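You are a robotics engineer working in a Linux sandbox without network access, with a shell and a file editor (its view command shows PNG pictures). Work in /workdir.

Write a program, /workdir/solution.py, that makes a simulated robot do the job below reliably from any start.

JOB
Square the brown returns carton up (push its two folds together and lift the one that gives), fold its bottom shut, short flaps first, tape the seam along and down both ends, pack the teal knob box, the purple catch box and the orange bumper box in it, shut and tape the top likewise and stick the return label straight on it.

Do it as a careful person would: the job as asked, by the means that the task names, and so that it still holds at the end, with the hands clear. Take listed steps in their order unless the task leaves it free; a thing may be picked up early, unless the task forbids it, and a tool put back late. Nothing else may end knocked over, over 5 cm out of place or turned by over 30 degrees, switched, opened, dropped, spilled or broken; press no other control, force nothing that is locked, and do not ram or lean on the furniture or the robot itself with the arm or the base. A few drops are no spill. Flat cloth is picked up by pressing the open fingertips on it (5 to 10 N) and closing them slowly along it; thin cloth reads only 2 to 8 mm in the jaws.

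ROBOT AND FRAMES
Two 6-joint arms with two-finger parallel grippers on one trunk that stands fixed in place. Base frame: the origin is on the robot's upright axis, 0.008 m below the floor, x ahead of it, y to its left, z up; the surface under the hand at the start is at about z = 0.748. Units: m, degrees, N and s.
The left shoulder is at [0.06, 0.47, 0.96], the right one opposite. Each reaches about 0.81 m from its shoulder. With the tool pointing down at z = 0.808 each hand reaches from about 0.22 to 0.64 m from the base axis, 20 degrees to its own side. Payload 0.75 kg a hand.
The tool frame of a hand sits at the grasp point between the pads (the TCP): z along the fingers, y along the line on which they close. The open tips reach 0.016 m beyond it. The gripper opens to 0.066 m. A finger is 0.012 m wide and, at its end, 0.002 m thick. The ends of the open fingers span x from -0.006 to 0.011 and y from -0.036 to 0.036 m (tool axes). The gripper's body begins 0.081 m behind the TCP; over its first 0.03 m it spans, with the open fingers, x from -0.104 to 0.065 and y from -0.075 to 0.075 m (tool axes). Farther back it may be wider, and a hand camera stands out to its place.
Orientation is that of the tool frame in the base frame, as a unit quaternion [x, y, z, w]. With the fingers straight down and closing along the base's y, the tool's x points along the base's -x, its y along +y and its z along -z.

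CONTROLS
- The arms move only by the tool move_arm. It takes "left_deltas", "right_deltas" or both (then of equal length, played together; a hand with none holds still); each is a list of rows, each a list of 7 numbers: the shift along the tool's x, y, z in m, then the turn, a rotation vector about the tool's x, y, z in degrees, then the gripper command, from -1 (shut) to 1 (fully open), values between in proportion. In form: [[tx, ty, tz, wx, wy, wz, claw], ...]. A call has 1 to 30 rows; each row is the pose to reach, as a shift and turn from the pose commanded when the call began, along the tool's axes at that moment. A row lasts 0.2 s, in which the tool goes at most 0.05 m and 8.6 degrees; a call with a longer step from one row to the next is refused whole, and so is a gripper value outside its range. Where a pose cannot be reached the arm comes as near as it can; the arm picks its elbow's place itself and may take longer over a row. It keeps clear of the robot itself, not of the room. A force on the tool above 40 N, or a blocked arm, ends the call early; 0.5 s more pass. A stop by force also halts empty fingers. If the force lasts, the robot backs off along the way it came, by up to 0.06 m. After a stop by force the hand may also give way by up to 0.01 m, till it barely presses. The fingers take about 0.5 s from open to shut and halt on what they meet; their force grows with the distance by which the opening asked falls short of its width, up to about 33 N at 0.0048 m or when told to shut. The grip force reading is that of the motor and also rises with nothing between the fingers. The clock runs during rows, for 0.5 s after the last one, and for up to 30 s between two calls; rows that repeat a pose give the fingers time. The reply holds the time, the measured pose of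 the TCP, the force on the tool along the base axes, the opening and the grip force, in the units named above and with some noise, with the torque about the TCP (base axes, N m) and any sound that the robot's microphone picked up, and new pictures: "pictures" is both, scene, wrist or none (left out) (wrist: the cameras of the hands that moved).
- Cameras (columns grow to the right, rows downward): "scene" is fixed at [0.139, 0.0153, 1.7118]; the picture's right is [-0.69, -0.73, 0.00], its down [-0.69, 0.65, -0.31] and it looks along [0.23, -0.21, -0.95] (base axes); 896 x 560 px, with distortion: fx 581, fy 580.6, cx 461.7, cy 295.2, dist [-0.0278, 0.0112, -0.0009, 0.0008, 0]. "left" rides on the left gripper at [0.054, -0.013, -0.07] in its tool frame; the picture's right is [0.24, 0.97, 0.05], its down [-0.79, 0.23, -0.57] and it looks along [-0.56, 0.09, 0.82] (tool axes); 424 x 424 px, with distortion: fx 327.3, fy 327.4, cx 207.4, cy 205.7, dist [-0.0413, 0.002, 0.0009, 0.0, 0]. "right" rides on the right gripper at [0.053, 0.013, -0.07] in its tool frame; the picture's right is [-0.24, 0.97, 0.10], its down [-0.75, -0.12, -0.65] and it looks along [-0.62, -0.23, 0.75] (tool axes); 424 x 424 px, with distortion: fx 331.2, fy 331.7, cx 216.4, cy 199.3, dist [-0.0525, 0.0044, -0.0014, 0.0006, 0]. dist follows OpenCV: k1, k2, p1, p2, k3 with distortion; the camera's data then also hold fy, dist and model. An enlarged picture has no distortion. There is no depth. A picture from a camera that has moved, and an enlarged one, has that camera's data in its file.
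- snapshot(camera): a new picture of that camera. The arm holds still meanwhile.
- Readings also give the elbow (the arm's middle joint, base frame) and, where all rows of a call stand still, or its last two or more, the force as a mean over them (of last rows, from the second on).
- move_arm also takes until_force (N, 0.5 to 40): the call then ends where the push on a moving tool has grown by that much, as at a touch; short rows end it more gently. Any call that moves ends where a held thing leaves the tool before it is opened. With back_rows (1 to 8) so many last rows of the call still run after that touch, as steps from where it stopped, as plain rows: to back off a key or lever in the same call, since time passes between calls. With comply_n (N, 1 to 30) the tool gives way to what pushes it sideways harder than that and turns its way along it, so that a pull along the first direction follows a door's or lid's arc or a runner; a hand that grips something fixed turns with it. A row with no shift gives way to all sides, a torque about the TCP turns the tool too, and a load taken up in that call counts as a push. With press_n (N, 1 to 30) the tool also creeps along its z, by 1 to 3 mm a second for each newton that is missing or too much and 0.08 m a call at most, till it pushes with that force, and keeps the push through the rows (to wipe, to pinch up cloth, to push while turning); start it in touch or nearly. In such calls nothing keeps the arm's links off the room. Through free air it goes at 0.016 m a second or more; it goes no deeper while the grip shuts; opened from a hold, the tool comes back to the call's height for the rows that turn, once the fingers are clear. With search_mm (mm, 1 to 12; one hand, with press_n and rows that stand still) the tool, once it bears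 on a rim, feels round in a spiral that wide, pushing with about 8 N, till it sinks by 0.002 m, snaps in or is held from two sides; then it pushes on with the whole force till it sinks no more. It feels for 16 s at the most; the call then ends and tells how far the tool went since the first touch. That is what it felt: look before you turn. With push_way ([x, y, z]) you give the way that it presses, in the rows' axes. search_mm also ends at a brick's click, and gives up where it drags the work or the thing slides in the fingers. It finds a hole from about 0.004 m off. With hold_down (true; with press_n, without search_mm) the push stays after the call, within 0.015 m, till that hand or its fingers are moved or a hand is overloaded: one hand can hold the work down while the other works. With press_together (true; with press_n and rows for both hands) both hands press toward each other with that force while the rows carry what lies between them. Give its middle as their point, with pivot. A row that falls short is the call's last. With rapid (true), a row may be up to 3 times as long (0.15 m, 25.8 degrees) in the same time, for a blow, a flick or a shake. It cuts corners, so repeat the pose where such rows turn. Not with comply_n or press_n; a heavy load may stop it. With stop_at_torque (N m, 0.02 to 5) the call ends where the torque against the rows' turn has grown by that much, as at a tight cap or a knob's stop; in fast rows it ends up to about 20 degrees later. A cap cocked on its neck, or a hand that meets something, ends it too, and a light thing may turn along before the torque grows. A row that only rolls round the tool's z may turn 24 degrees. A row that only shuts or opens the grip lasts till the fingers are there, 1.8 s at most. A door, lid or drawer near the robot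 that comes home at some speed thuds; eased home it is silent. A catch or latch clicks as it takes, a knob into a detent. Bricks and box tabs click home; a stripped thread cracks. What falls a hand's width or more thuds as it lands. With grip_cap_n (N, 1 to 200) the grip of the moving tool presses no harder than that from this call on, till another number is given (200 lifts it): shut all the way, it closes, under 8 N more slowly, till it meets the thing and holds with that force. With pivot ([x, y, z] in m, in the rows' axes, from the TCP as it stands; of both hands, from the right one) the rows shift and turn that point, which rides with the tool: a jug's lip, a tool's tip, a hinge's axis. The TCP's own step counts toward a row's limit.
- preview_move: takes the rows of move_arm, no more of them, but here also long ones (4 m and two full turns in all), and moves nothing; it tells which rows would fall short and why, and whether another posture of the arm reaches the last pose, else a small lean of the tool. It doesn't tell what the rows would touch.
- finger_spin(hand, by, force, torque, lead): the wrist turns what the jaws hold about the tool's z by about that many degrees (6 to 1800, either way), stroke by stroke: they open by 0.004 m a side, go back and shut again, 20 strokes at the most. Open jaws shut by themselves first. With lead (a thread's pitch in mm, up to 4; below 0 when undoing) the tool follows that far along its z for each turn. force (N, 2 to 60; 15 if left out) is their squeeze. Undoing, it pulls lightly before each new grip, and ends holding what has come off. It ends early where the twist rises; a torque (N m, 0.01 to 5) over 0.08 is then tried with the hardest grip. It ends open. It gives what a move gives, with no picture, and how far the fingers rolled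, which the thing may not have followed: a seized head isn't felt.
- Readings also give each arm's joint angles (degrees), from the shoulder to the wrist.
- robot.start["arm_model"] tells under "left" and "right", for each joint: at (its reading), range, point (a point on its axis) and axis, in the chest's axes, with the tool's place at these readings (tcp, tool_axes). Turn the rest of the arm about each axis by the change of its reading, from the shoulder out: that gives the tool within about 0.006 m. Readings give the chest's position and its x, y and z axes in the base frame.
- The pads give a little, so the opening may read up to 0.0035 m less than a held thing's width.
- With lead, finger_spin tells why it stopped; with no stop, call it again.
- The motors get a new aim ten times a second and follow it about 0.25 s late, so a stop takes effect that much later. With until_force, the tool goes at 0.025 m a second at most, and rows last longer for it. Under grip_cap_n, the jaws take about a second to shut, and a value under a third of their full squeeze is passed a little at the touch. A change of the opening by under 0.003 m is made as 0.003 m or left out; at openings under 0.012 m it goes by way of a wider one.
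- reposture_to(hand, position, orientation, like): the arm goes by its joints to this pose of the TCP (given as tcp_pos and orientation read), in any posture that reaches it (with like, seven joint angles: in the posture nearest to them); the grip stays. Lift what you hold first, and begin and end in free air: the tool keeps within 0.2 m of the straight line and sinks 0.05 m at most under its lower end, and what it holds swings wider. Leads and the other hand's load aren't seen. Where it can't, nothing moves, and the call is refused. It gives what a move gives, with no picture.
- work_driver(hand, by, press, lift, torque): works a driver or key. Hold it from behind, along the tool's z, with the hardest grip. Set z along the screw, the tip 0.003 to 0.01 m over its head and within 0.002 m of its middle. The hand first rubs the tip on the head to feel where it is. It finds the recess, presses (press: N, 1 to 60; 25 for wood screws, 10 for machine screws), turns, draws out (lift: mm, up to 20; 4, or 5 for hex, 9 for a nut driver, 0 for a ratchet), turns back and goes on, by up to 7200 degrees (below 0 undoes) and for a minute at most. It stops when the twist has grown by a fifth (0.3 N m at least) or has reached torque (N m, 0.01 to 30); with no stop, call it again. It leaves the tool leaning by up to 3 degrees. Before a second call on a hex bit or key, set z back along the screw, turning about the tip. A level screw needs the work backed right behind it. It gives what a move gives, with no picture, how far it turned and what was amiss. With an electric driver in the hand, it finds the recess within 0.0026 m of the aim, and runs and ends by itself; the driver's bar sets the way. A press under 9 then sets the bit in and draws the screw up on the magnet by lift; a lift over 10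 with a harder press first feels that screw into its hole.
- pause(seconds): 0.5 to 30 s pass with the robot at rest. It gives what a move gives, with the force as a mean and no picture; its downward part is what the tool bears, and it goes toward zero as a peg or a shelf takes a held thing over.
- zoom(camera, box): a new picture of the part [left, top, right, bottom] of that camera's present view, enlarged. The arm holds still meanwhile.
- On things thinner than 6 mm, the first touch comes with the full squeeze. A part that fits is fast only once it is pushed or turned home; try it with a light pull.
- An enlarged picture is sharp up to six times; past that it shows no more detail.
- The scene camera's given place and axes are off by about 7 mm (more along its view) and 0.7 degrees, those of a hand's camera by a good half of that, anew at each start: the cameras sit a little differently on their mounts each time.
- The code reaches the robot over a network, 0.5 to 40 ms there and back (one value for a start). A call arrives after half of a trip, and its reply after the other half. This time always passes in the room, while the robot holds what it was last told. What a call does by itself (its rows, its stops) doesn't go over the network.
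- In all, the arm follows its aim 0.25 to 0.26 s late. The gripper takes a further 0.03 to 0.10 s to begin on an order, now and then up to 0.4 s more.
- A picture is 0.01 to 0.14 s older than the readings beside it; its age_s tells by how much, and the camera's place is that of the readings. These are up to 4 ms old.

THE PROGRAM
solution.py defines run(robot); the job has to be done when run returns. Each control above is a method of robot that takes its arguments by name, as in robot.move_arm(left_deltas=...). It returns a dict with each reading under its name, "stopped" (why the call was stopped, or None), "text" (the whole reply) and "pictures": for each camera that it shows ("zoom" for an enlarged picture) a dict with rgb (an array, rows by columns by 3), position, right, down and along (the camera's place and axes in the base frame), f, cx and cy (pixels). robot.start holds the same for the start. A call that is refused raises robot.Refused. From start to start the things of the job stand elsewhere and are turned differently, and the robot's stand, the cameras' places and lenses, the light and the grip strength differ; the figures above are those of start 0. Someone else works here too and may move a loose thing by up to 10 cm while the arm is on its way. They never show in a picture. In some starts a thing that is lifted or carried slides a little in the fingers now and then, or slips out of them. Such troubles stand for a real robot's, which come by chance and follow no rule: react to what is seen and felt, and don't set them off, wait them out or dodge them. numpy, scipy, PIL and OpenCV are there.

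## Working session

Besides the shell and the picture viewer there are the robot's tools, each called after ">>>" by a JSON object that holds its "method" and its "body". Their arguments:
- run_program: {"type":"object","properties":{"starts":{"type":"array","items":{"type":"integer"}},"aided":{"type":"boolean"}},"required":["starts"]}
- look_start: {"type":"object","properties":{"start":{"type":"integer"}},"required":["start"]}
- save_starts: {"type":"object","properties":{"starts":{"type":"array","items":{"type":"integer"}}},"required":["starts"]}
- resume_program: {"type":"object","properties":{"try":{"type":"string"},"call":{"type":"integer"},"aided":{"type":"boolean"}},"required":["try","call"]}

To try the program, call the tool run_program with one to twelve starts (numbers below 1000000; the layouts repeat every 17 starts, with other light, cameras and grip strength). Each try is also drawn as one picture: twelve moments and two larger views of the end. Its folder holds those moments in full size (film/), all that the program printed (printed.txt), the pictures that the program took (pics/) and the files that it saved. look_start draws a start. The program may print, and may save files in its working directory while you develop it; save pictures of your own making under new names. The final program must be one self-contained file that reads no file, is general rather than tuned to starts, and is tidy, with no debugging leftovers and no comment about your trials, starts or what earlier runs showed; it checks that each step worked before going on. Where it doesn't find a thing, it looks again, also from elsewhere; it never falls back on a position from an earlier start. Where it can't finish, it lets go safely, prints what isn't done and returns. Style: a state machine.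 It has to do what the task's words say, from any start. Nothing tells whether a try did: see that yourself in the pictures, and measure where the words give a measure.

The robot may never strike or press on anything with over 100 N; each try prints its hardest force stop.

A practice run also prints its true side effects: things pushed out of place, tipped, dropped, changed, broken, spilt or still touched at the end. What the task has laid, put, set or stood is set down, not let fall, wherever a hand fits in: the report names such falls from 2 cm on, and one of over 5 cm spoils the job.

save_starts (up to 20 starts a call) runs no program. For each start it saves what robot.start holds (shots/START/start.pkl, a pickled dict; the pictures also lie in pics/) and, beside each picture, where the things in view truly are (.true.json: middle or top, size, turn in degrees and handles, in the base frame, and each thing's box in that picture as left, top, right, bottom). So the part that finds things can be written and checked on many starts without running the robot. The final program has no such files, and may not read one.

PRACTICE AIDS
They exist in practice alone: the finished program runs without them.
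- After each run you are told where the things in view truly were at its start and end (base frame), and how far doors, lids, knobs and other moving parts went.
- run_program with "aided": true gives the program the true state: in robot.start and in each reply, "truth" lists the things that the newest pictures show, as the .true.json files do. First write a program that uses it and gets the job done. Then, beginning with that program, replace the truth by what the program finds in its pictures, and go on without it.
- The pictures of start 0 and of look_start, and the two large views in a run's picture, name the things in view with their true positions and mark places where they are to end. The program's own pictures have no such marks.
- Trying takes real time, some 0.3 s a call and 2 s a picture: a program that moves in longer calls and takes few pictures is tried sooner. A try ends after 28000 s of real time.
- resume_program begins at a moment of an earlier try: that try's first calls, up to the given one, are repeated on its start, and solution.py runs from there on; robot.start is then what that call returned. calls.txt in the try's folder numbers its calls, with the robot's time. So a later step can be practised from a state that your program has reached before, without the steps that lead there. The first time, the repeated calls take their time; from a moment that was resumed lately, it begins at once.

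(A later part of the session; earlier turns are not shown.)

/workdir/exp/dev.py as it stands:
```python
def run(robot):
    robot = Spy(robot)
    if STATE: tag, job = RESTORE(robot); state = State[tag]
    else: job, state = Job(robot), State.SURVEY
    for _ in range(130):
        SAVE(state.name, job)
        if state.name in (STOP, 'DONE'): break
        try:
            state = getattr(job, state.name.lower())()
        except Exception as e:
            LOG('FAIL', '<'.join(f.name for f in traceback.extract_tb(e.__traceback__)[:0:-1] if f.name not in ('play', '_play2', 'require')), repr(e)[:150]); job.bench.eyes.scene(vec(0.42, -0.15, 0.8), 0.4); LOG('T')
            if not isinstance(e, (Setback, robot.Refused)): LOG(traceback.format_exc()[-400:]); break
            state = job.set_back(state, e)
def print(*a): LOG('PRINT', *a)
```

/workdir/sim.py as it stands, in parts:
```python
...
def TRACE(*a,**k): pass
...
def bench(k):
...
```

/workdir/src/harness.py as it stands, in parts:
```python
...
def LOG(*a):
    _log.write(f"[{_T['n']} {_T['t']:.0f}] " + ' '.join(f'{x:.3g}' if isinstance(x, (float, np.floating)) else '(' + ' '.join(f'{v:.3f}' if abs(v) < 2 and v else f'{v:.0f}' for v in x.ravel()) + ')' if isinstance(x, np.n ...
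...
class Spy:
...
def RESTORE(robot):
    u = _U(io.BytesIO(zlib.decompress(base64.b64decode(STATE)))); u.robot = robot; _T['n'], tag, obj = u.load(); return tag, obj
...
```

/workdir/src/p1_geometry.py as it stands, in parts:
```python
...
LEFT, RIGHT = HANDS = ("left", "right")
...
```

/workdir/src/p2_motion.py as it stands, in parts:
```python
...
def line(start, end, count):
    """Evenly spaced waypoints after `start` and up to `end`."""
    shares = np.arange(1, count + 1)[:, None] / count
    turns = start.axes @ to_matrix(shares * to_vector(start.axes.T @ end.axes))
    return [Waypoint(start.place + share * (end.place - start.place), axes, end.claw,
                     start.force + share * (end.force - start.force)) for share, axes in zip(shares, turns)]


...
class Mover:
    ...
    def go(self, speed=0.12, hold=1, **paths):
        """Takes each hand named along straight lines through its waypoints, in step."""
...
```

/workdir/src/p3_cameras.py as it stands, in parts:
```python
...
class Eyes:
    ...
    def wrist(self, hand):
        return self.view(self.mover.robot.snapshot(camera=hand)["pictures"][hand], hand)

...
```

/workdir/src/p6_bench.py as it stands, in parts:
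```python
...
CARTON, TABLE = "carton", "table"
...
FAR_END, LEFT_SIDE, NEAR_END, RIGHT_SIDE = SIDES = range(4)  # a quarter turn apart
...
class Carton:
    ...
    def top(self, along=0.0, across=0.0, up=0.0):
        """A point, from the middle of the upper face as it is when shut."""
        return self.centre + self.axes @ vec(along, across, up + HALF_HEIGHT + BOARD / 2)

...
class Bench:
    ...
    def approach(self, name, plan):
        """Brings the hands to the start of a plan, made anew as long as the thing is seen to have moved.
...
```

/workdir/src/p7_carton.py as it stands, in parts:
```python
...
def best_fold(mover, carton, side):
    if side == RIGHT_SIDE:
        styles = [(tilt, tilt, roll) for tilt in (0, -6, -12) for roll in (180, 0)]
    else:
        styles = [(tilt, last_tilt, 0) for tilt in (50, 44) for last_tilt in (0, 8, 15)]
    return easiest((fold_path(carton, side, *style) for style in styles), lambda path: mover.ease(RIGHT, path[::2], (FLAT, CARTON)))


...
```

>>> {"method": "run_program", "body": {"starts": [10,13,7,15,3,5], "aided": true}}

```text
start 10: the program ran to its end; ended at 565 s after 297 calls; force stops 0; side effects: none; picture: runs/082_start10/film.png
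truly, at the start (base frame, m): teal knob box middle [0.402, 0.041, 0.764], turned 4.0 degrees; brown returns carton inside top [0.488, -0.126, 0.825], turned -105.0 degrees; purple catch box middle [0.544, 0.079, 0.763], turned -51.0 degrees; orange bumper box middle [0.406, 0.161, 0.761], turned -22.0 degrees; return label middle [0.656, 0.113, 0.822], turned -89.0 degrees; locking bar middle [0.367, 0.644, 0.756], turned -90.0 degrees; brown returns carton back bottom flap middle [0.406, -0.259, 0.758], turned to 0.0 degrees (shut 90.0, open 0.0); brown returns carton front bottom flap middle [0.445, -0.114, 0.748], turned to 0.0 degrees (shut 90.0, open 0.0); brown returns carton right bottom flap middle [0.401, -0.294, 0.751], turned to -0.0 degrees (shut 90.0, open 0.0); brown returns carton left bottom flap middle [0.458, -0.081, 0.755], turned to 0.0 degrees (shut 90.0, open 0.0); brown returns carton back wall middle [0.492, -0.282, 0.758], turned to 178.0 degrees (shut 90.0, open 0.0); brown returns carton right wall middle [0.482, -0.316, 0.751], turned to 2.0 degrees (shut 90.0, open 0.0); brown returns carton left wall middle [0.54, -0.103, 0.755], turned to 2.0 degrees (shut 90.0, open 0.0); door leaflet middle [0.773, 0.645, 0.879], turned -87.0 degrees; brown returns carton back top flap middle [0.577, -0.305, 0.758], turned to 0.0 degrees (shut 90.0, open 0.0); brown returns carton right top flap middle [0.564, -0.338, 0.751], turned to -0.0 degrees (shut 90.0, open 0.0)
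truly, at the end (base frame, m): brown returns carton middle [0.332, -0.173, 0.873], turned -42.0 degrees; teal knob box middle [0.388, 0.072, 0.764], turned 4.0 degrees; brown returns carton inside top [0.384, -0.116, 0.918], turned -42.0 degrees; purple catch box middle [0.544, 0.079, 0.763], turned -51.0 degrees; return label middle [0.656, 0.113, 0.822], turned -89.0 degrees; locking bar middle [0.367, 0.644, 0.756], turned -90.0 degrees; door panel middle [0.396, 0.278, 0.762], turned -9.0 degrees; plain stile middle [0.507, 0.386, 0.757], turned -177.0 degrees; door panel middle [0.546, 0.284, 0.762], turned 4.0 degrees
truly, parts that move: brown returns carton back bottom flap turns from 90 (shut) to 0 (open) degrees: 0 at the start, -5.5 to 0.6 on the way, -1.5 at the end; brown returns carton front bottom flap turns from 90 (shut) to 0 (open) degrees: 0 at the start, -2.3 to 0.5 on the way, 0.4 at the end; brown returns carton right bottom flap turns from 90 (shut) to 0 (open) degrees: -0 at the start, -0 to 41.6 on the way, 19.7 at the end; brown returns carton left bottom flap turns from 90 (shut) to 0 (open) degrees: 0 at the start, 0 to 0 on the way, 0 at the end; brown returns carton back wall turns from 90 (shut) to 0 (open) degrees: 178 at the start, 45 to 178 on the way, 95.9 at the end; brown returns carton right wall turns from 90 (shut) to 0 (open) degrees: 2 at the start, 2 to 135 on the way, 84.1 at the end; brown returns carton left wall turns from 90 (shut) to 0 (open) degrees: 2 at the start, 2 to 135 on the way, 84.1 at the end; brown returns carton back top flap turns from 90 (shut) to 0 (open) degrees: 0 at the start, -0.2 to 3.2 on the way, 1.4 at the end

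start 13: the program ran to its end; ended at 462 s after 248 calls; force stops 0; side effects: none; picture: runs/082_start13/film.png
truly, at the start (base frame, m): brown returns carton middle [0.429, -0.13, 0.74], turned -95.0 degrees; teal knob box middle [0.383, 0.149, 0.757], turned -165.0 degrees; brown returns carton inside top [0.385, -0.127, 0.816], turned -95.0 degrees; purple catch box middle [0.495, 0.078, 0.756], turned -95.0 degrees; orange bumper box middle [0.374, 0.044, 0.754], turned 146.0 degrees; return label middle [0.609, 0.075, 0.813], turned -86.0 degrees; brown returns carton back wall middle [0.417, -0.28, 0.749], turned to 178.0 degrees (shut 90.0, open 0.0); brown returns carton back bottom flap middle [0.328, -0.272, 0.749], turned to 0.0 degrees (shut 90.0, open 0.0); brown returns carton back top flap middle [0.505, -0.287, 0.749], turned to 0.0 degrees (shut 90.0, open 0.0); brown returns carton front bottom flap middle [0.341, -0.123, 0.74], turned to 0.0 degrees (shut 90.0, open 0.0); brown returns carton left wall middle [0.432, -0.096, 0.746], turned to 2.0 degrees (shut 90.0, open 0.0); brown returns carton left bottom flap middle [0.348, -0.088, 0.746], turned to 0.0 degrees (shut 90.0, open 0.0); brown returns carton front top flap middle [0.518, -0.138, 0.74], turned to 0.0 degrees (shut 90.0, open 0.0); brown returns carton left top flap middle [0.517, -0.103, 0.746], turned to 0.0 degrees (shut 90.0, open 0.0); door panel middle [0.387, 0.247, 0.753], turned 9.0 degrees; red tape gun middle [0.494, -0.486, 0.767], turned 47.0 degrees
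truly, at the end (base frame, m): brown returns carton middle [0.307, -0.184, 0.864], turned -37.0 degrees; teal knob box middle [0.383, 0.149, 0.757], turned -165.0 degrees; brown returns carton inside top [0.354, -0.123, 0.909], turned -37.0 degrees; purple catch box middle [0.495, 0.078, 0.756], turned -95.0 degrees; orange bumper box middle [0.346, 0.057, 0.754], turned 176.0 degrees; return label middle [0.609, 0.075, 0.813], turned -86.0 degrees; brown returns carton front bottom flap middle [0.307, -0.184, 0.953], turned to 0.2 degrees (shut 90.0, open 0.0); brown returns carton right bottom flap middle [0.439, -0.187, 0.947], turned to 18.9 degrees (shut 90.0, open 0.0); red tape gun middle [0.494, -0.486, 0.767], turned 47.0 degrees; brown returns carton right wall middle [0.448, -0.196, 0.864], turned to 84.7 degrees (shut 90.0, open 0.0); door panel middle [0.387, 0.247, 0.753], turned 9.0 degrees; brown returns carton front top flap middle [0.308, -0.184, 0.775], turned to 1.0 degrees (shut 90.0, open 0.0); plain stile middle [0.508, 0.356, 0.747], turned 179.0 degrees; brown returns carton right top flap middle [0.448, -0.196, 0.779], turned to 0.0 degrees (shut 90.0, open 0.0); brown returns carton left bottom flap middle [0.271, -0.059, 0.949], turned to -0.0 degrees (shut 90.0, open 0.0); brown returns carton back bottom flap middle [0.411, -0.071, 0.953], turned to -0.6 degrees (shut 90.0, open 0.0)
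truly, parts that move: brown returns carton back wall turns from 90 (shut) to 0 (open) degrees: 178 at the start, 45 to 178 on the way, 95.3 at the end; brown returns carton back bottom flap turns from 90 (shut) to 0 (open) degrees: 0 at the start, -5.3 to 0.2 on the way, -0.6 at the end; brown returns carton back top flap turns from 90 (shut) to 0 (open) degrees: 0 at the start, 0 to 3.8 on the way, 1.4 at the end; brown returns carton front bottom flap turns from 90 (shut) to 0 (open) degrees: 0 at the start, -2.5 to 0.6 on the way, 0.2 at the end; brown returns carton left wall turns from 90 (shut) to 0 (open) degrees: 2 at the start, 2 to 135 on the way, 84.7 at the end; brown returns carton left bottom flap turns from 90 (shut) to 0 (open) degrees: 0 at the start, 0 to 0 on the way, -0 at the end; brown returns carton front top flap turns from 90 (shut) to 0 (open) degrees: 0 at the start, -2.3 to 1.9 on the way, 1 at the end; brown returns carton left top flap turns from 90 (shut) to 0 (open) degrees: 0 at the start, 0 to 0.2 on the way, 0.2 at the end

start 7: the program ran to its end; ended at 479 s after 276 calls; force stops 0; side effects: none; picture: runs/082_start7/film.png
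truly, at the start (base frame, m): brown returns carton middle [0.413, -0.122, 0.738], turned -74.0 degrees; teal knob box middle [0.402, 0.063, 0.754], turned 118.0 degrees; brown returns carton inside top [0.371, -0.135, 0.815], turned -74.0 degrees; purple catch box middle [0.505, 0.095, 0.753], turned -105.0 degrees; orange bumper box middle [0.451, 0.188, 0.751], turned -95.0 degrees; return label middle [0.665, 0.141, 0.812], turned -98.0 degrees; brown returns carton left bottom flap middle [0.322, -0.113, 0.745], turned to 0.0 degrees (shut 90.0, open 0.0); brown returns carton front bottom flap middle [0.328, -0.148, 0.738], turned to 0.0 degrees (shut 90.0, open 0.0); brown returns carton left wall middle [0.403, -0.089, 0.745], turned to 2.0 degrees (shut 90.0, open 0.0); door panel middle [0.425, 0.292, 0.752], turned -2.0 degrees; brown returns carton back bottom flap middle [0.371, -0.291, 0.747], turned to 0.0 degrees (shut 90.0, open 0.0); brown returns carton left top flap middle [0.485, -0.065, 0.745], turned to 0.0 degrees (shut 90.0, open 0.0); brown returns carton back wall middle [0.456, -0.266, 0.747], turned to 178.0 degrees (shut 90.0, open 0.0); brown returns carton front top flap middle [0.499, -0.097, 0.738], turned to 0.0 degrees (shut 90.0, open 0.0); brown returns carton back top flap middle [0.541, -0.241, 0.747], turned to 0.0 degrees (shut 90.0, open 0.0); door panel middle [0.57, 0.275, 0.752], turned -16.0 degrees
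truly, at the end (base frame, m): brown returns carton middle [0.327, -0.181, 0.863], turned -39.0 degrees; teal knob box middle [0.388, 0.122, 0.754], turned 118.0 degrees; brown returns carton inside top [0.376, -0.121, 0.907], turned -39.0 degrees; purple catch box middle [0.521, 0.094, 0.753], turned -73.0 degrees; orange bumper box middle [0.451, 0.188, 0.751], turned -95.0 degrees; return label middle [0.665, 0.141, 0.812], turned -98.0 degrees; brown returns carton front bottom flap middle [0.328, -0.181, 0.952], turned to 0.4 degrees (shut 90.0, open 0.0); brown returns carton right bottom flap middle [0.459, -0.188, 0.946], turned to 19.8 degrees (shut 90.0, open 0.0); red tape gun middle [0.49, -0.476, 0.765], turned 43.0 degrees; door panel middle [0.425, 0.292, 0.752], turned -2.0 degrees; locking bar middle [0.416, 0.649, 0.746], turned -85.0 degrees; brown returns carton right wall middle [0.469, -0.197, 0.863], turned to 83.7 degrees (shut 90.0, open 0.0); brown returns carton front top flap middle [0.328, -0.181, 0.774], turned to 0.1 degrees (shut 90.0, open 0.0); brown returns carton left bottom flap middle [0.295, -0.056, 0.948], turned to 0.6 degrees (shut 90.0, open 0.0); brown returns carton right top flap middle [0.469, -0.197, 0.778], turned to 0.0 degrees (shut 90.0, open 0.0); brown returns carton back bottom flap middle [0.437, -0.071, 0.952], turned to -1.5 degrees (shut 90.0, open 0.0)
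truly, parts that move: brown returns carton left bottom flap turns from 90 (shut) to 0 (open) degrees: 0 at the start, 0 to 0.7 on the way, 0.6 at the end; brown returns carton front bottom flap turns from 90 (shut) to 0 (open) degrees: 0 at the start, -2.4 to 0.7 on the way, 0.4 at the end; brown returns carton left wall turns from 90 (shut) to 0 (open) degrees: 2 at the start, 2 to 135 on the way, 83.7 at the end; brown returns carton back bottom flap turns from 90 (shut) to 0 (open) degrees: 0 at the start, -7 to 0 on the way, -1.5 at the end; brown returns carton left top flap turns from 90 (shut) to 0 (open) degrees: 0 at the start, 0 to 0 on the way, -0 at the end; brown returns carton back wall turns from 90 (shut) to 0 (open) degrees: 178 at the start, 45 to 178 on the way, 96.3 at the end; brown returns carton front top flap turns from 90 (shut) to 0 (open) degrees: 0 at the start, -0.9 to 1.9 on the way, 0.1 at the end; brown returns carton back top flap turns from 90 (shut) to 0 (open) degrees: 0 at the start, 0 to 3.3 on the way, 1.7 at the end

start 15: the program ran to its end; ended at 674 s after 335 calls; force stops 0; side effects: none; picture: runs/082_start15/film.png
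truly, at the start (base frame, m): brown returns carton middle [0.355, -0.209, 0.735], turned -89.0 degrees; teal knob box middle [0.283, -0.061, 0.752], turned -6.0 degrees; brown returns carton inside top [0.31, -0.21, 0.812], turned -89.0 degrees; purple catch box middle [0.351, 0.066, 0.751], turned 96.0 degrees; orange bumper box middle [0.232, 0.035, 0.749], turned 102.0 degrees; return label middle [0.474, 0.025, 0.808], turned -89.0 degrees; brown returns carton back wall middle [0.359, -0.358, 0.744], turned to 178.0 degrees (shut 90.0, open 0.0); brown returns carton left wall middle [0.354, -0.173, 0.742], turned to 2.0 degrees (shut 90.0, open 0.0); brown returns carton back bottom flap middle [0.27, -0.361, 0.744], turned to 0.0 degrees (shut 90.0, open 0.0); brown returns carton back top flap middle [0.448, -0.356, 0.744], turned to 0.0 degrees (shut 90.0, open 0.0); brown returns carton front bottom flap middle [0.266, -0.211, 0.735], turned to 0.0 degrees (shut 90.0, open 0.0); brown returns carton front top flap middle [0.444, -0.206, 0.735], turned to 0.0 degrees (shut 90.0, open 0.0); brown returns carton left bottom flap middle [0.269, -0.176, 0.742], turned to 0.0 degrees (shut 90.0, open 0.0); brown returns carton left top flap middle [0.439, -0.171, 0.742], turned to 0.0 degrees (shut 90.0, open 0.0); label feeder middle [0.5, 0.025, 0.771], turned -89.0 degrees; door panel middle [0.4, 0.201, 0.748], turned 2.0 degrees
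truly, at the end (base frame, m): brown returns carton middle [0.278, -0.202, 0.86], turned -33.0 degrees; teal knob box middle [0.513, -0.374, 0.752], turned -95.0 degrees; brown returns carton inside top [0.319, -0.137, 0.904], turned -33.0 degrees; purple catch box middle [0.348, 0.084, 0.751], turned 6.0 degrees; orange bumper box middle [0.252, -0.383, 0.749], turned 103.0 degrees; return label middle [0.474, 0.025, 0.808], turned -89.0 degrees; locking bar middle [0.237, 0.554, 0.743], turned -85.0 degrees; red tape gun middle [0.386, -0.567, 0.762], turned 34.0 degrees; brown returns carton front bottom flap middle [0.277, -0.204, 0.949], turned to -3.3 degrees (shut 90.0, open 0.0); plain stile middle [0.367, 0.292, 0.743], turned -179.0 degrees; brown returns carton right bottom flap middle [0.404, -0.191, 0.942], turned to 21.3 degrees (shut 90.0, open 0.0); door panel middle [0.26, 0.189, 0.748], turned 1.0 degrees; brown returns carton right wall middle [0.416, -0.198, 0.86], turned to 88.2 degrees (shut 90.0, open 0.0); door panel middle [0.4, 0.201, 0.748], turned 2.0 degrees; brown returns carton front top flap middle [0.278, -0.202, 0.771], turned to -1.0 degrees (shut 90.0, open 0.0); door leaflet middle [0.639, 0.544, 0.866], turned -89.0 degrees
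truly, parts that move: brown returns carton back wall turns from 90 (shut) to 0 (open) degrees: 178 at the start, 45 to 178 on the way, 91.8 at the end; brown returns carton left wall turns from 90 (shut) to 0 (open) degrees: 2 at the start, 2 to 135 on the way, 88.2 at the end; brown returns carton back bottom flap turns from 90 (shut) to 0 (open) degrees: 0 at the start, -3.1 to 0.6 on the way, 0.6 at the end; brown returns carton back top flap turns from 90 (shut) to 0 (open) degrees: 0 at the start, -4.7 to 4.1 on the way, 1.6 at the end; brown returns carton front bottom flap turns from 90 (shut) to 0 (open) degrees: 0 at the start, -13 to 1 on the way, -3.3 at the end; brown returns carton front top flap turns from 90 (shut) to 0 (open) degrees: 0 at the start, -2.4 to 1.5 on the way, -1 at the end; brown returns carton left bottom flap turns from 90 (shut) to 0 (open) degrees: 0 at the start, 0 to 0 on the way, 0 at the end; brown returns carton left top flap turns from 90 (shut) to 0 (open) degrees: 0 at the start, 0 to 1.7 on the way, 1.4 at the end

start 3: the program ran to its end; ended at 272 s after 171 calls; force stops 5, the hardest at 40 N; side effects: none; picture: runs/082_start3/film.png
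truly, at the start (base frame, m): brown returns carton middle [0.32, -0.1, 0.743], turned -77.0 degrees; teal knob box middle [0.303, 0.136, 0.759], turned 157.0 degrees; brown returns carton inside top [0.276, -0.11, 0.82], turned -77.0 degrees; purple catch box middle [0.405, 0.107, 0.758], turned 60.0 degrees; orange bumper box middle [0.362, 0.21, 0.756], turned 170.0 degrees; return label middle [0.514, 0.079, 0.816], turned -92.0 degrees; brown returns carton left wall middle [0.312, -0.066, 0.75], turned to 2.0 degrees (shut 90.0, open 0.0); brown returns carton back wall middle [0.353, -0.246, 0.752], turned to 178.0 degrees (shut 90.0, open 0.0); brown returns carton front bottom flap middle [0.233, -0.12, 0.743], turned to 0.0 degrees (shut 90.0, open 0.0); brown returns carton left bottom flap middle [0.229, -0.085, 0.75], turned to 0.0 degrees (shut 90.0, open 0.0); brown returns carton back bottom flap middle [0.267, -0.266, 0.752], turned to 0.0 degrees (shut 90.0, open 0.0); brown returns carton front top flap middle [0.406, -0.08, 0.743], turned to 0.0 degrees (shut 90.0, open 0.0); brown returns carton left top flap middle [0.395, -0.047, 0.75], turned to 0.0 degrees (shut 90.0, open 0.0); brown returns carton back top flap middle [0.44, -0.226, 0.752], turned to 0.0 degrees (shut 90.0, open 0.0); door panel middle [0.322, 0.286, 0.756], turned -5.0 degrees; door panel middle [0.457, 0.273, 0.756], turned -5.0 degrees
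truly, at the end (base frame, m): brown returns carton middle [0.297, -0.075, 0.743], turned -81.0 degrees; teal knob box middle [0.303, 0.136, 0.759], turned 157.0 degrees; brown returns carton inside top [0.253, -0.082, 0.82], turned -81.0 degrees; purple catch box middle [0.418, 0.153, 0.758], turned -1.0 degrees; orange bumper box middle [0.362, 0.21, 0.756], turned 171.0 degrees; return label middle [0.514, 0.079, 0.816], turned -92.0 degrees; door panel middle [0.322, 0.286, 0.756], turned -5.0 degrees; red tape gun middle [0.354, -0.466, 0.77], turned 46.0 degrees; locking bar middle [0.343, 0.648, 0.75], turned -88.0 degrees; plain stile middle [0.463, 0.353, 0.751], turned 174.0 degrees; door panel middle [0.457, 0.273, 0.756], turned -5.0 degrees
truly, parts that move: brown returns carton left wall turns from 90 (shut) to 0 (open) degrees: 2 at the start, 2 to 2 on the way, 2 at the end; brown returns carton back wall turns from 90 (shut) to 0 (open) degrees: 178 at the start, 178 to 178 on the way, 178 at the end; brown returns carton front bottom flap turns from 90 (shut) to 0 (open) degrees: 0 at the start, 0 to 0 on the way, 0 at the end; brown returns carton left bottom flap turns from 90 (shut) to 0 (open) degrees: 0 at the start, 0 to 0 on the way, 0 at the end; brown returns carton back bottom flap turns from 90 (shut) to 0 (open) degrees: 0 at the start, 0 to 0 on the way, 0 at the end; brown returns carton front top flap turns from 90 (shut) to 0 (open) degrees: 0 at the start, 0 to 0 on the way, 0 at the end; brown returns carton left top flap turns from 90 (shut) to 0 (open) degrees: 0 at the start, 0 to 0 on the way, 0 at the end; brown returns carton back top flap turns from 90 (shut) to 0 (open) degrees: 0 at the start, 0 to 0 on the way, 0 at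 the end

start 5: the program ran to its end; ended at 678 s after 375 calls; force stops 0; side effects: none; picture: runs/082_start5/film.png
truly, at the start (base frame, m): brown returns carton middle [0.453, -0.269, 0.737], turned -94.0 degrees; teal knob box middle [0.331, -0.033, 0.754], turned -3.0 degrees; brown returns carton inside top [0.409, -0.266, 0.814], turned -94.0 degrees; purple catch box middle [0.469, 0.028, 0.753], turned 57.0 degrees; orange bumper box middle [0.331, 0.08, 0.751], turned 60.0 degrees; return label middle [0.586, -0.016, 0.81], turned -82.0 degrees; brown returns carton back wall middle [0.442, -0.419, 0.746], turned to 178.0 degrees (shut 90.0, open 0.0); brown returns carton back top flap middle [0.531, -0.425, 0.746], turned to 0.0 degrees (shut 90.0, open 0.0); brown returns carton back bottom flap middle [0.354, -0.412, 0.746], turned to 0.0 degrees (shut 90.0, open 0.0); brown returns carton left wall middle [0.456, -0.234, 0.743], turned to 2.0 degrees (shut 90.0, open 0.0); brown returns carton front top flap middle [0.542, -0.275, 0.737], turned to 0.0 degrees (shut 90.0, open 0.0); brown returns carton front bottom flap middle [0.365, -0.263, 0.737], turned to 0.0 degrees (shut 90.0, open 0.0); brown returns carton left top flap middle [0.54, -0.24, 0.743], turned to 0.0 degrees (shut 90.0, open 0.0); brown returns carton left bottom flap middle [0.371, -0.228, 0.743], turned to 0.0 degrees (shut 90.0, open 0.0); carton leaflet middle [0.721, -0.34, 0.868], turned -95.0 degrees; red tape gun middle [0.438, -0.622, 0.764], turned 27.0 degrees
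truly, at the end (base frame, m): brown returns carton middle [0.266, -0.194, 0.862], turned -36.0 degrees; teal knob box middle [0.568, -0.323, 0.754], turned -90.0 degrees; brown returns carton inside top [0.311, -0.132, 0.906], turned -36.0 degrees; purple catch box middle [0.469, 0.028, 0.753], turned 57.0 degrees; orange bumper box middle [0.331, 0.08, 0.751], turned 60.0 degrees; return label middle [0.586, -0.016, 0.81], turned -82.0 degrees; locking bar middle [0.366, 0.486, 0.744], turned -103.0 degrees; red tape gun middle [0.438, -0.622, 0.764], turned 27.0 degrees; brown returns carton front bottom flap middle [0.266, -0.194, 0.95], turned to 0.8 degrees (shut 90.0, open 0.0); brown returns carton right bottom flap middle [0.396, -0.193, 0.944], turned to 18.8 degrees (shut 90.0, open 0.0); brown returns carton right wall middle [0.406, -0.201, 0.862], turned to 85.7 degrees (shut 90.0, open 0.0); plain stile middle [0.499, 0.266, 0.744], turned 175.0 degrees; door panel middle [0.372, 0.175, 0.75], turned -17.0 degrees; brown returns carton front top flap middle [0.266, -0.194, 0.773], turned to 0.4 degrees (shut 90.0, open 0.0)
truly, parts that move: brown returns carton back wall turns from 90 (shut) to 0 (open) degrees: 178 at the start, 45 to 178 on the way, 94.3 at the end; brown returns carton back top flap turns from 90 (shut) to 0 (open) degrees: 0 at the start, 0 to 4.2 on the way, 1.2 at the end; brown returns carton back bottom flap turns from 90 (shut) to 0 (open) degrees: 0 at the start, -4.9 to 2.7 on the way, 0.3 at the end; brown returns carton left wall turns from 90 (shut) to 0 (open) degrees: 2 at the start, 2 to 135 on the way, 85.7 at the end; brown returns carton front top flap turns from 90 (shut) to 0 (open) degrees: 0 at the start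, -2 to 1.6 on the way, 0.4 at the end; brown returns carton front bottom flap turns from 90 (shut) to 0 (open) degrees: 0 at the start, -2.5 to 0.9 on the way, 0.8 at the end; brown returns carton left top flap turns from 90 (shut) to 0 (open) degrees: 0 at the start, -0.8 to 0.8 on the way, 0.8 at the end; brown returns carton left bottom flap turns from 90 (shut) to 0 (open) degrees: 0 at the start, -0.4 to 0.1 on the way, -0.3 at the end
```

```bash
cd /workdir && ./S 2>&1 | cut -c1-420; cat F; grep -n "" runs/082_start13/log.txt | sed -n '/FOLD_SHORT/,+14p' | head -34 | cut -c1-230
```

```text
start10: MakRo28 OpeUp48 Squ62 SetIn79 SetIn94 SetIn108 FolSh108 [124 fold_flap: flap has sprung back] SetIn135 SetIn149 FolSh149 [165 "] SetIn176 SetIn190 FolSh190 [206 "] SetIn217 SetIn231 FolSh231 [247 "] SetIn258 SetIn272 FolSh272 [288 "] Wit295 Don297 565s
start13: MakRo28 OpeUp46 Squ60 SetIn77 SetIn92 SetIn106 FolSh106 [122 fold_flap: flap has sprung back] SetIn133 SetIn147 FolSh147 [153 fold_flap: fingers have missed a flap's edge] SetIn165 FolSh165 [181 fold_flap: flap has sprung back] SetIn192 SetIn206 FolSh206 [212 fold_flap: fingers have missed a flap's edge] SetIn224 FolSh224 [240 fold_flap: flap has sprung back] Wit247 Don248 462s
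start15: MakRo28 OpeUp43 Squ67 SetIn84 [126 approach: carton does not stay in one place] SetIn138 SetIn153 FolSh153 [169 fold_flap: flap has sprung back] SetIn180 FolSh180 [196 "] SetIn207 [221 set_in_place Setback('the carton is not where it was to stand] SetIn232 FolSh232 [248 fold_flap: flap has sprung back] SetIn259 FolSh259 [275 "] SetIn286 [300 set_in_place Setback('the carton is not where it was to stand] SetI
start3: MakRo28 OpeUp44 [53 go: move was stopped: stopped in row 3 (left hand): the force on the tool p] MakRo66 OpeUp71 [84 go: move was stopped: stopped in row 4 (left hand): the force on the tool p] MakRo97 OpeUp97 [104 "] MakRo117 OpeUp117 [124 "] MakRo137 OpeUp142 [161 go: move was stopped: stopped in row 2 (left hand): the force on the tool p] Wit170 Don171 272s
start5: MakRo28 OpeUp44 Squ76 [93 square Setback('the carton is not square] MakRo104 OpeUp104 [116 pop_open: carton has not opened] MakRo128 OpeUp133 Squ147 SetIn164 SetIn179 FolSh179 [195 fold_flap: flap has sprung back] SetIn206 SetIn220 FolSh220 [236 "] SetIn247 SetIn261 FolSh261 [285 "] SetIn296 SetIn310 FolSh310 [326 "] SetIn337 SetIn351 FolSh351 [367 "] Wit374 Don375 678s
start7: MakRo28 OpeUp55 Squ91 SetIn108 [123 set_in_place Setback('the carton is not where it was to stand] SetIn134 FolSh134 [150 fold_flap: flap has sprung back] SetIn161 SetIn175 FolSh175 [181 fold_flap: fingers have missed a flap's edge] SetIn193 FolSh193 [209 fold_flap: flap has sprung back] SetIn220 SetIn234 FolSh234 [240 fold_flap: fingers have missed a flap's edge] SetIn252 FolSh252 [268 fold_flap: flap has sp
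#!/bin/bash
# F start from to : terse log lines
W=${W:-230} ./G $1 $2 $3 | sed 's/ t90//; s/^\[\([0-9]*\) [0-9]*\]/\1/; s/  !! {.heard.://; s/\.0\b//g' | grep -v "!! {'stopped"; echo
44:[106 242] ==== STATE FOLD_SHORT
45:[110 250] carton (0.407 -0.169 -38 0.737 90 0.964 6 0.507 1.872) 0.268 | LW=89 [0.358, -0.229, 0.864] y-38.0 t90
46:[112 255] T [0,1,-2] [-1,3,-4] | LW=89 RB=4 [0.359, -0.228, 0.864] y-38.0 t90
47:[114 257] T [0,1,-2] [-1,-1,-3] | FT=2 LW=90 RB=33 [0.357, -0.231, 0.864] y-38.0 t90
48:[116 260] T [0,1,-2] [3,1,5] | BT=4 FT=-2 LW=87 RB=18 [0.307, -0.183, 0.865] y-39.0 t90
49:[118 263] T [0,1,-2] [0,0,1] | BT=2 LW=87 RB=17 [0.305, -0.185, 0.864] y-39.0 t90
50:[122 267] carton (0.356 -0.127 -39 0.737 87 17 0.094 -0.110 0.754) 0.296 | LW=87 RB=17 [0.305, -0.185, 0.864] y-39.0 t90
51:[122 267] FAIL fold_flap<fold_short Setback('a flap has sprung back')
52:[123 267] T | LW=87 RB=17 [0.305, -0.185, 0.864] y-39.0 t90
53:[123 267] PRINT Setback in FOLD_SHORT: a flap has sprung back
54:[123 267] ==== STATE RECOVER
55:[133 278] carton (0.355 -0.128 -38 0.737 87 17 0.127 0.154 1.644) 0.352 | BT=2 LW=87 RB=17 [0.305, -0.185, 0.864] y-39.0 t90
56:[133 278] ==== STATE SET_IN_PLACE
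57:[133 278] pinch 1
58:[137 290] carton (0.356 -0.127 -39 0.737 88 22 4 0.209 2) 0.323 | LW=87 RB=17 [0.305, -0.185, 0.864] y-39.0 t90
61:[147 306] ==== STATE FOLD_SHORT
62:[151 315] carton (0.408 -0.172 -39 0.737 87 4 6 0.647 -1.023) 0.256 | LW=87 RB=17 [0.357, -0.23, 0.864] y-38.0 t90
63:[153 320] T [1,1,-1] [-6,7,-16] | LW=87 RB=22 [0.357, -0.23, 0.864] y-38.0 t90
64:[153 320] FAIL fold_flap<fold_short Setback("the fingers have missed a flap's edge")
65:[154 320] T | LW=87 RB=22 [0.357, -0.23, 0.864] y-38.0 t90
66:[154 320] PRINT Setback in FOLD_SHORT: the fingers have missed a flap's edge
67:[154 320] ==== STATE RECOVER
68:[165 331] carton (0.408 -0.173 -39 0.737 87 17 1.231 0.477 0.947) 0.321 | LW=87 RB=17 [0.356, -0.23, 0.864] y-38.0 t90
69:[165 331] ==== STATE SET_IN_PLACE
70:[165 331] ==== STATE FOLD_SHORT
71:[169 342] carton (0.408 -0.172 -39 0.737 87 18 7 0.729 -1.715) 0.316 | LW=87 RB=17 [0.356, -0.23, 0.864] y-38.0 t90
72:[171 346] T [0,1,-1] [-7,9,-13] | BT=3 LW=87 RB=37 [0.363, -0.233, 0.869] y-38.0 t90
73:[173 348] T [0,1,-1] [0,1,-2] | LW=87 RB=39 [0.351, -0.225, 0.864] y-38.0 t90
74:[175 351] T [0,1,-1] [3,1,5] | BT=3 LW=86 RB=19 [0.309, -0.187, 0.864] y-37.0 t90
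75:[177 354] T [0,1,-1] [-1,1,0] | LW=86 RB=19 [0.307, -0.189, 0.864] y-37.0 t90
79:[182 358] PRINT Setback in FOLD_SHORT: a flap has sprung back
80:[182 358] ==== STATE RECOVER
81:[192 369] carton (0.358 -0.131 -37 0.737 86 19 0.900 0.159 0.826) 0.331 | LW=86 RB=19 [0.307, -0.189, 0.864] y-37.0 t90
82:[192 369] ==== STATE SET_IN_PLACE
```

```bash
cd /workdir && cat src/harness.py | sed -n '/def TRACE/,/^def [A-SU-Z]/p' | cut -c1-260; python3 ed.py aim; grep -n "PAD_MIDDLE =" src/*.py
```

```text
def TRACE(mover, bench, shot=False, at=None):
    e = [((mover.true_pose(h)[0] - mover.arms[h].pose[0]) * 1000).round() + 0.0 for h in HANDS]
    if shot: bench.eyes.scene((mover.true_pose(LEFT)[0] + mover.true_pose(RIGHT)[0]) / 2 if at is None else at, 0.25)
    g, c, o = _T['truth'].get('red tape gun'), _T['truth'].get('c'), []
    if shot and g and c and mover.arms[RIGHT].cargo.name == GUN:
        k = bench.things[CARTON]; yaw = k.yaw + wrap(c['yaw'] - k.yaw, 180); al, ac = heading(yaw), heading(yaw + 90)
        mid = c['centre'] + ac * 0.0768 * np.sign((k.centre - c['centre']) @ ac) + 0.0525 * Z
        u = unit(vec(*g['centre']) - g['handles'][0]); v = unit(np.cross(u, ac)); rol = g['centre'] + 0.1295 * u - 0.0755 * v - mid
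        p, ax = mover.true_pose(RIGHT); nom = (p + ax @ HELD_GUN.nose - k.top()) @ k.axes; tr = vec(rol @ al, rol @ ac, rol[2])
        o = ['ROL', str((tr * 1000).round().astype(int).tolist()).replace(' ', ''), 'd', str(((tr - nom) * 1000).round().astype(int).tolist()).replace(' ', ''), f"lean{math.degrees(math.atan2(u @ al, -u[2])) - 10.4:.0f} t{g['tilt']} w{mover.opening(RIGHT) * 10
    LOG('T' if shot else 't', *[str(x.astype(int).tolist()).replace(' ','') for x in e], *o)
class Spy:
    def __init__(s, r):
        s._r = r; s.Refused = r.Refused; s.start = r.start; s.note(r.start)
    def note(s, r):
        _T['t'] = r.get('time_s', _T['t'])
        if r.get('truth'): _T['truth'] = {**_T['truth'], **{t['name'].replace('brown returns carton', 'c').strip(): t for t in r['truth']}}
        if 'left_tcp_pos' in r:
            with open('readings.txt', 'a') as f: f.write(json.dumps([_T['n']] + [r.get(h + k) for h in HANDS for k in ('_tcp_pos', '_force', '_gripper_width')], default=list) + '\n')
        ex = {k: v for k, v in r.items() if not k.startswith(('left_', 'right_', 'chest')) and 'allow' not in k and 'taken' not in k and 'times;' not in k and k not in ('text', 'pictures', 'truth', 'time_s', 'arm_model', 'stops so far') and v is not None}
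        if ex: LOG('  !!', ex)
        return r
    def __getattr__(s, name):
        def call(**k):
            _T['n'] += 1
            if name in ('move_arm', 'pause'): _T['truth'] = {}
            return s.note(getattr(s._r, name)(**k))
        return call
def DUMP(tag, views, **extra):
def aim(azimuth, pitch, roll=0):
    """Fingers toward an azimuth, `pitch` below level; without roll they close horizontally."""
    return turn(2, azimuth) @ turn(1, 90 + pitch) @ turn(2, roll)

src/p1_geometry.py:118:PAD_MIDDLE = vec(0.003, 0, 0)
```

```bash
cd /workdir && cat build.sh | cut -c1-200; ls runs/082_start13/state* | tr '\n' ' '; cat > exp/x1.py <<'EOF'
def run(robot):
    robot = Spy(robot); tag, job = RESTORE(robot); bench, mover = job.bench, job.mover
    for side in (FAR_END,):
        path = bench.approach(CARTON, lambda: {RIGHT: best_fold(mover, bench.things[CARTON], side)[0]})[RIGHT]
        mover.go(0.05, 2, right=path[:2])
        for a, b in zip(path[1:9], path[2:9]):
            for w in line(a, b, 2):
                mover.go(0.05, 2, right=[w]); TRACE(mover, bench, True, bench.things[CARTON].top()); LOG(w.force, mover.reading['right_force']); bench.eyes.wrist(RIGHT)
EOF
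./B DONE runs/082_start13/state_106.pkl exp/x1.py
```

```text
#!/bin/bash
# build.sh STOPSTATE [state.pkl] [extra.py] -> solution.py (dev)
cd /workdir; cat src/p?_*.py src/p9?_*.py src/harness.py > solution.py
python3 -c "
import sys,zlib,base64
print('STATE =', repr(base64.b64encode(zlib.compress(open(sys.argv[1],'rb').read()))) if len(sys.argv)>1 and sys.argv[1]!='-' else None)" $2 >> solution.py
echo "STOP = '$1'" >> solution.py
cat exp/dev.py $3 >> solution.py; python3 -m py_compile solution.py
runs/082_start13/state_000.pkl runs/082_start13/state_028.pkl runs/082_start13/state_046.pkl runs/082_start13/state_060.pkl runs/082_start13/state_077.pkl runs/082_start13/state_092.pkl runs/082_start13/state_106.pkl runs/082_start13/state_123.pkl runs/082_start13/state_133.pkl runs/082_start13/state_147.pkl runs/082_start13/state_154.pkl runs/082_start13/state_165.pkl runs/082_start13/state_182.pkl runs/082_start13/state_192.pkl runs/082_start13/state_206.pkl runs/082_start13/state_213.pkl runs/082_start13/state_224.pkl runs/082_start13/state_241.pkl runs/082_start13/state_247.pkl runs/082_start13/state_248.pkl built
```

>>> {"method": "resume_program", "body": {"try": "082_start13", "call": 106, "aided": true}}

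```text
start 13: the program crashed; ended at 253 s after 7 calls; force stops 0; side effects: w carton right bottom is still touched; picture: runs/083_start13/film.png
truly, at the start (base frame, m): brown returns carton middle [0.429, -0.13, 0.74], turned -95.0 degrees; teal knob box middle [0.383, 0.149, 0.757], turned -165.0 degrees; brown returns carton inside top [0.385, -0.127, 0.816], turned -95.0 degrees; purple catch box middle [0.495, 0.078, 0.756], turned -95.0 degrees; orange bumper box middle [0.374, 0.044, 0.754], turned 146.0 degrees; return label middle [0.609, 0.075, 0.813], turned -86.0 degrees; brown returns carton back wall middle [0.417, -0.28, 0.749], turned to 178.0 degrees (shut 90.0, open 0.0); brown returns carton back bottom flap middle [0.328, -0.272, 0.749], turned to 0.0 degrees (shut 90.0, open 0.0); brown returns carton back top flap middle [0.505, -0.287, 0.749], turned to 0.0 degrees (shut 90.0, open 0.0); brown returns carton front bottom flap middle [0.341, -0.123, 0.74], turned to 0.0 degrees (shut 90.0, open 0.0); brown returns carton left wall middle [0.432, -0.096, 0.746], turned to 2.0 degrees (shut 90.0, open 0.0); brown returns carton left bottom flap middle [0.348, -0.088, 0.746], turned to 0.0 degrees (shut 90.0, open 0.0); brown returns carton front top flap middle [0.518, -0.138, 0.74], turned to 0.0 degrees (shut 90.0, open 0.0); brown returns carton left top flap middle [0.517, -0.103, 0.746], turned to 0.0 degrees (shut 90.0, open 0.0); door panel middle [0.387, 0.247, 0.753], turned 9.0 degrees; red tape gun middle [0.494, -0.486, 0.767], turned 47.0 degrees
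truly, at the end (base frame, m): brown returns carton middle [0.358, -0.229, 0.864], turned -38.0 degrees; teal knob box middle [0.383, 0.149, 0.757], turned -165.0 degrees; brown returns carton inside top [0.406, -0.169, 0.909], turned -38.0 degrees; purple catch box middle [0.495, 0.078, 0.756], turned -95.0 degrees; orange bumper box middle [0.346, 0.057, 0.754], turned 176.0 degrees; return label middle [0.609, 0.075, 0.813], turned -86.0 degrees; brown returns carton right bottom flap middle [0.493, -0.238, 0.949], turned to 1.4 degrees (shut 90.0, open 0.0); brown returns carton right wall middle [0.494, -0.239, 0.864], turned to 89.1 degrees (shut 90.0, open 0.0); brown returns carton back bottom flap middle [0.455, -0.11, 0.953], turned to 0.1 degrees (shut 90.0, open 0.0); brown returns carton front bottom flap middle [0.358, -0.229, 0.953], turned to 0.1 degrees (shut 90.0, open 0.0); brown returns carton back wall middle [0.455, -0.11, 0.864], turned to 90.9 degrees (shut 90.0, open 0.0); brown returns carton right top flap middle [0.494, -0.239, 0.779], turned to 0.0 degrees (shut 90.0, open 0.0); brown returns carton left bottom flap middle [0.319, -0.1, 0.949], turned to 0.0 degrees (shut 90.0, open 0.0); brown returns carton back top flap middle [0.455, -0.11, 0.775], turned to 0.6 degrees (shut 90.0, open 0.0); brown returns carton front top flap middle [0.358, -0.229, 0.775], turned to 0.6 degrees (shut 90.0, open 0.0); brown returns carton left wall middle [0.319, -0.1, 0.864], turned to 89.1 degrees (shut 90.0, open 0.0)
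truly, parts that move: brown returns carton back wall turns from 90 (shut) to 0 (open) degrees: 178 at the start, 45 to 178 on the way, 90.9 at the end; brown returns carton back bottom flap turns from 90 (shut) to 0 (open) degrees: 0 at the start, -5.3 to 0.2 on the way, 0.1 at the end; brown returns carton back top flap turns from 90 (shut) to 0 (open) degrees: 0 at the start, 0 to 0.6 on the way, 0.6 at the end; brown returns carton front bottom flap turns from 90 (shut) to 0 (open) degrees: 0 at the start, -2.5 to 0.5 on the way, 0.1 at the end; brown returns carton left wall turns from 90 (shut) to 0 (open) degrees: 2 at the start, 2 to 135 on the way, 89.1 at the end; brown returns carton left bottom flap turns from 90 (shut) to 0 (open) degrees: 0 at the start, 0 to 0 on the way, 0 at the end; brown returns carton front top flap turns from 90 (shut) to 0 (open) degrees: 0 at the start, 0 to 2 on the way, 0.6 at the end; brown returns carton left top flap turns from 90 (shut) to 0 (open) degrees: 0 at the start, 0 to 0.2 on the way, 0.2 at the end
Traceback (most recent call last):
  File "solution.py", line 2761, in run
    mover.go(0.05, 2, right=[w]); TRACE(mover, bench, True, bench.things[CARTON].top()); LOG(w.force, mover.reading['right_force']); bench.eyes.wrist(RIGHT)
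                                                                                         ~~~^^^^^^^^^^^^^^^^^^^^^^^^^^^^^^^^^^^^^^^
  File "solution.py", line 2659, in LOG
    _log.write(f"[{_T['n']} {_T['t']:.0f}] " + ' '.join(f'{x:.3g}' if isinstance(x, (float, np.floating)) else '(' + ' '.join(f'{v:.3f}' if abs(v) < 2 and v else f'{v:.0f}' for v in x.ravel()) + ')' if isinstance(x, np.ndarray) else str(x) for x in a) + (TELL(a) if a[0] in ('carton', 'find', 'T') else '') + '\n'); _log.flush()
                                                                                                                                                                                                                                                                          ^^^^^^^^^^^^^^^^^^^^^^^^^^^^^^^
ValueError: The truth value of an array with more than one element is ambiguous. Use a.any() or a.all()
```

```bash
cd /workdir && cut -c1-150 runs/083*/log.txt | paste - - | cut -c1-200; ls runs/083*/pics | tr '\n' ' ' | cut -c1-400
```

```text
[110 249] carton (0.407 -0.169 -38 0.737 90 0.852 6 0.489 2) 0.266 | LW=89 [0.358, -0.229, 0.864] y-38.0 t90	[113 253] T [1,1,-1] [1,0,-4] | LW=89 [0.358, -0.229, 0.864] y-38.0 t90
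128_right.json 128_right.png 132_zoom.json 132_zoom.png 133_right.json 133_right.png 136_zoom.json 136_zoom.png 
```

```bash
cd /workdir && sed -i "s/LOG(w.force, /LOG('F', w.force, /" exp/x1.py && ./B DONE runs/082_start13/state_106.pkl exp/x1.py
```

```text
built
```

>>> {"method": "resume_program", "body": {"try": "082_start13", "call": 106, "aided": true}}

```text
start 13: the program ran to its end; ended at 268 s after 47 calls; force stops 0; side effects: w carton right bottom is still touched; picture: runs/084_start13/film.png
truly, at the start (base frame, m): brown returns carton middle [0.429, -0.13, 0.74], turned -95.0 degrees; teal knob box middle [0.383, 0.149, 0.757], turned -165.0 degrees; brown returns carton inside top [0.385, -0.127, 0.816], turned -95.0 degrees; purple catch box middle [0.495, 0.078, 0.756], turned -95.0 degrees; orange bumper box middle [0.374, 0.044, 0.754], turned 146.0 degrees; return label middle [0.609, 0.075, 0.813], turned -86.0 degrees; brown returns carton back wall middle [0.417, -0.28, 0.749], turned to 178.0 degrees (shut 90.0, open 0.0); brown returns carton back bottom flap middle [0.328, -0.272, 0.749], turned to 0.0 degrees (shut 90.0, open 0.0); brown returns carton back top flap middle [0.505, -0.287, 0.749], turned to 0.0 degrees (shut 90.0, open 0.0); brown returns carton front bottom flap middle [0.341, -0.123, 0.74], turned to 0.0 degrees (shut 90.0, open 0.0); brown returns carton left wall middle [0.432, -0.096, 0.746], turned to 2.0 degrees (shut 90.0, open 0.0); brown returns carton left bottom flap middle [0.348, -0.088, 0.746], turned to 0.0 degrees (shut 90.0, open 0.0); brown returns carton front top flap middle [0.518, -0.138, 0.74], turned to 0.0 degrees (shut 90.0, open 0.0); brown returns carton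 left top flap middle [0.517, -0.103, 0.746], turned to 0.0 degrees (shut 90.0, open 0.0); door panel middle [0.387, 0.247, 0.753], turned 9.0 degrees; red tape gun middle [0.494, -0.486, 0.767], turned 47.0 degrees
truly, at the end (base frame, m): brown returns carton middle [0.319, -0.199, 0.864], turned -38.0 degrees; teal knob box middle [0.383, 0.149, 0.757], turned -165.0 degrees; brown returns carton inside top [0.367, -0.139, 0.909], turned -38.0 degrees; purple catch box middle [0.495, 0.078, 0.756], turned -95.0 degrees; orange bumper box middle [0.346, 0.057, 0.754], turned 176.0 degrees; return label middle [0.609, 0.075, 0.813], turned -86.0 degrees; brown returns carton right bottom flap middle [0.444, -0.199, 0.946], turned to 23.8 degrees (shut 90.0, open 0.0); brown returns carton right wall middle [0.456, -0.208, 0.864], turned to 88.9 degrees (shut 90.0, open 0.0); brown returns carton back bottom flap middle [0.416, -0.08, 0.953], turned to 0.1 degrees (shut 90.0, open 0.0); brown returns carton front bottom flap middle [0.319, -0.199, 0.953], turned to 0.1 degrees (shut 90.0, open 0.0); brown returns carton back wall middle [0.416, -0.08, 0.864], turned to 91.1 degrees (shut 90.0, open 0.0); brown returns carton right top flap middle [0.456, -0.209, 0.779], turned to 0.0 degrees (shut 90.0, open 0.0); brown returns carton left bottom flap middle [0.28, -0.07, 0.949], turned to 0.0 degrees (shut 90.0, open 0.0); brown returns carton back top flap middle [0.416, -0.08, 0.775], turned to 0.1 degrees (shut 90.0, open 0.0); brown returns carton front top flap middle [0.32, -0.198, 0.775], turned to 1.3 degrees (shut 90.0, open 0.0); brown returns carton left wall middle [0.28, -0.07, 0.864], turned to 88.9 degrees (shut 90.0, open 0.0)
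truly, parts that move: brown returns carton back wall turns from 90 (shut) to 0 (open) degrees: 178 at the start, 90.1 to 178 on the way, 91.1 at the end; brown returns carton back bottom flap turns from 90 (shut) to 0 (open) degrees: 0 at the start, 0 to 0.1 on the way, 0.1 at the end; brown returns carton back top flap turns from 90 (shut) to 0 (open) degrees: 0 at the start, 0 to 1.7 on the way, 0.1 at the end; brown returns carton front bottom flap turns from 90 (shut) to 0 (open) degrees: 0 at the start, 0 to 0.1 on the way, 0.1 at the end; brown returns carton left wall turns from 90 (shut) to 0 (open) degrees: 2 at the start, 2 to 89.9 on the way, 88.9 at the end; brown returns carton left bottom flap turns from 90 (shut) to 0 (open) degrees: 0 at the start, 0 to 0 on the way, 0 at the end; brown returns carton front top flap turns from 90 (shut) to 0 (open) degrees: 0 at the start, -0.6 to 1.5 on the way, 1.3 at the end; brown returns carton left top flap turns from 90 (shut) to 0 (open) degrees: 0 at the start, 0 to 0.2 on the way, 0.2 at the end
```

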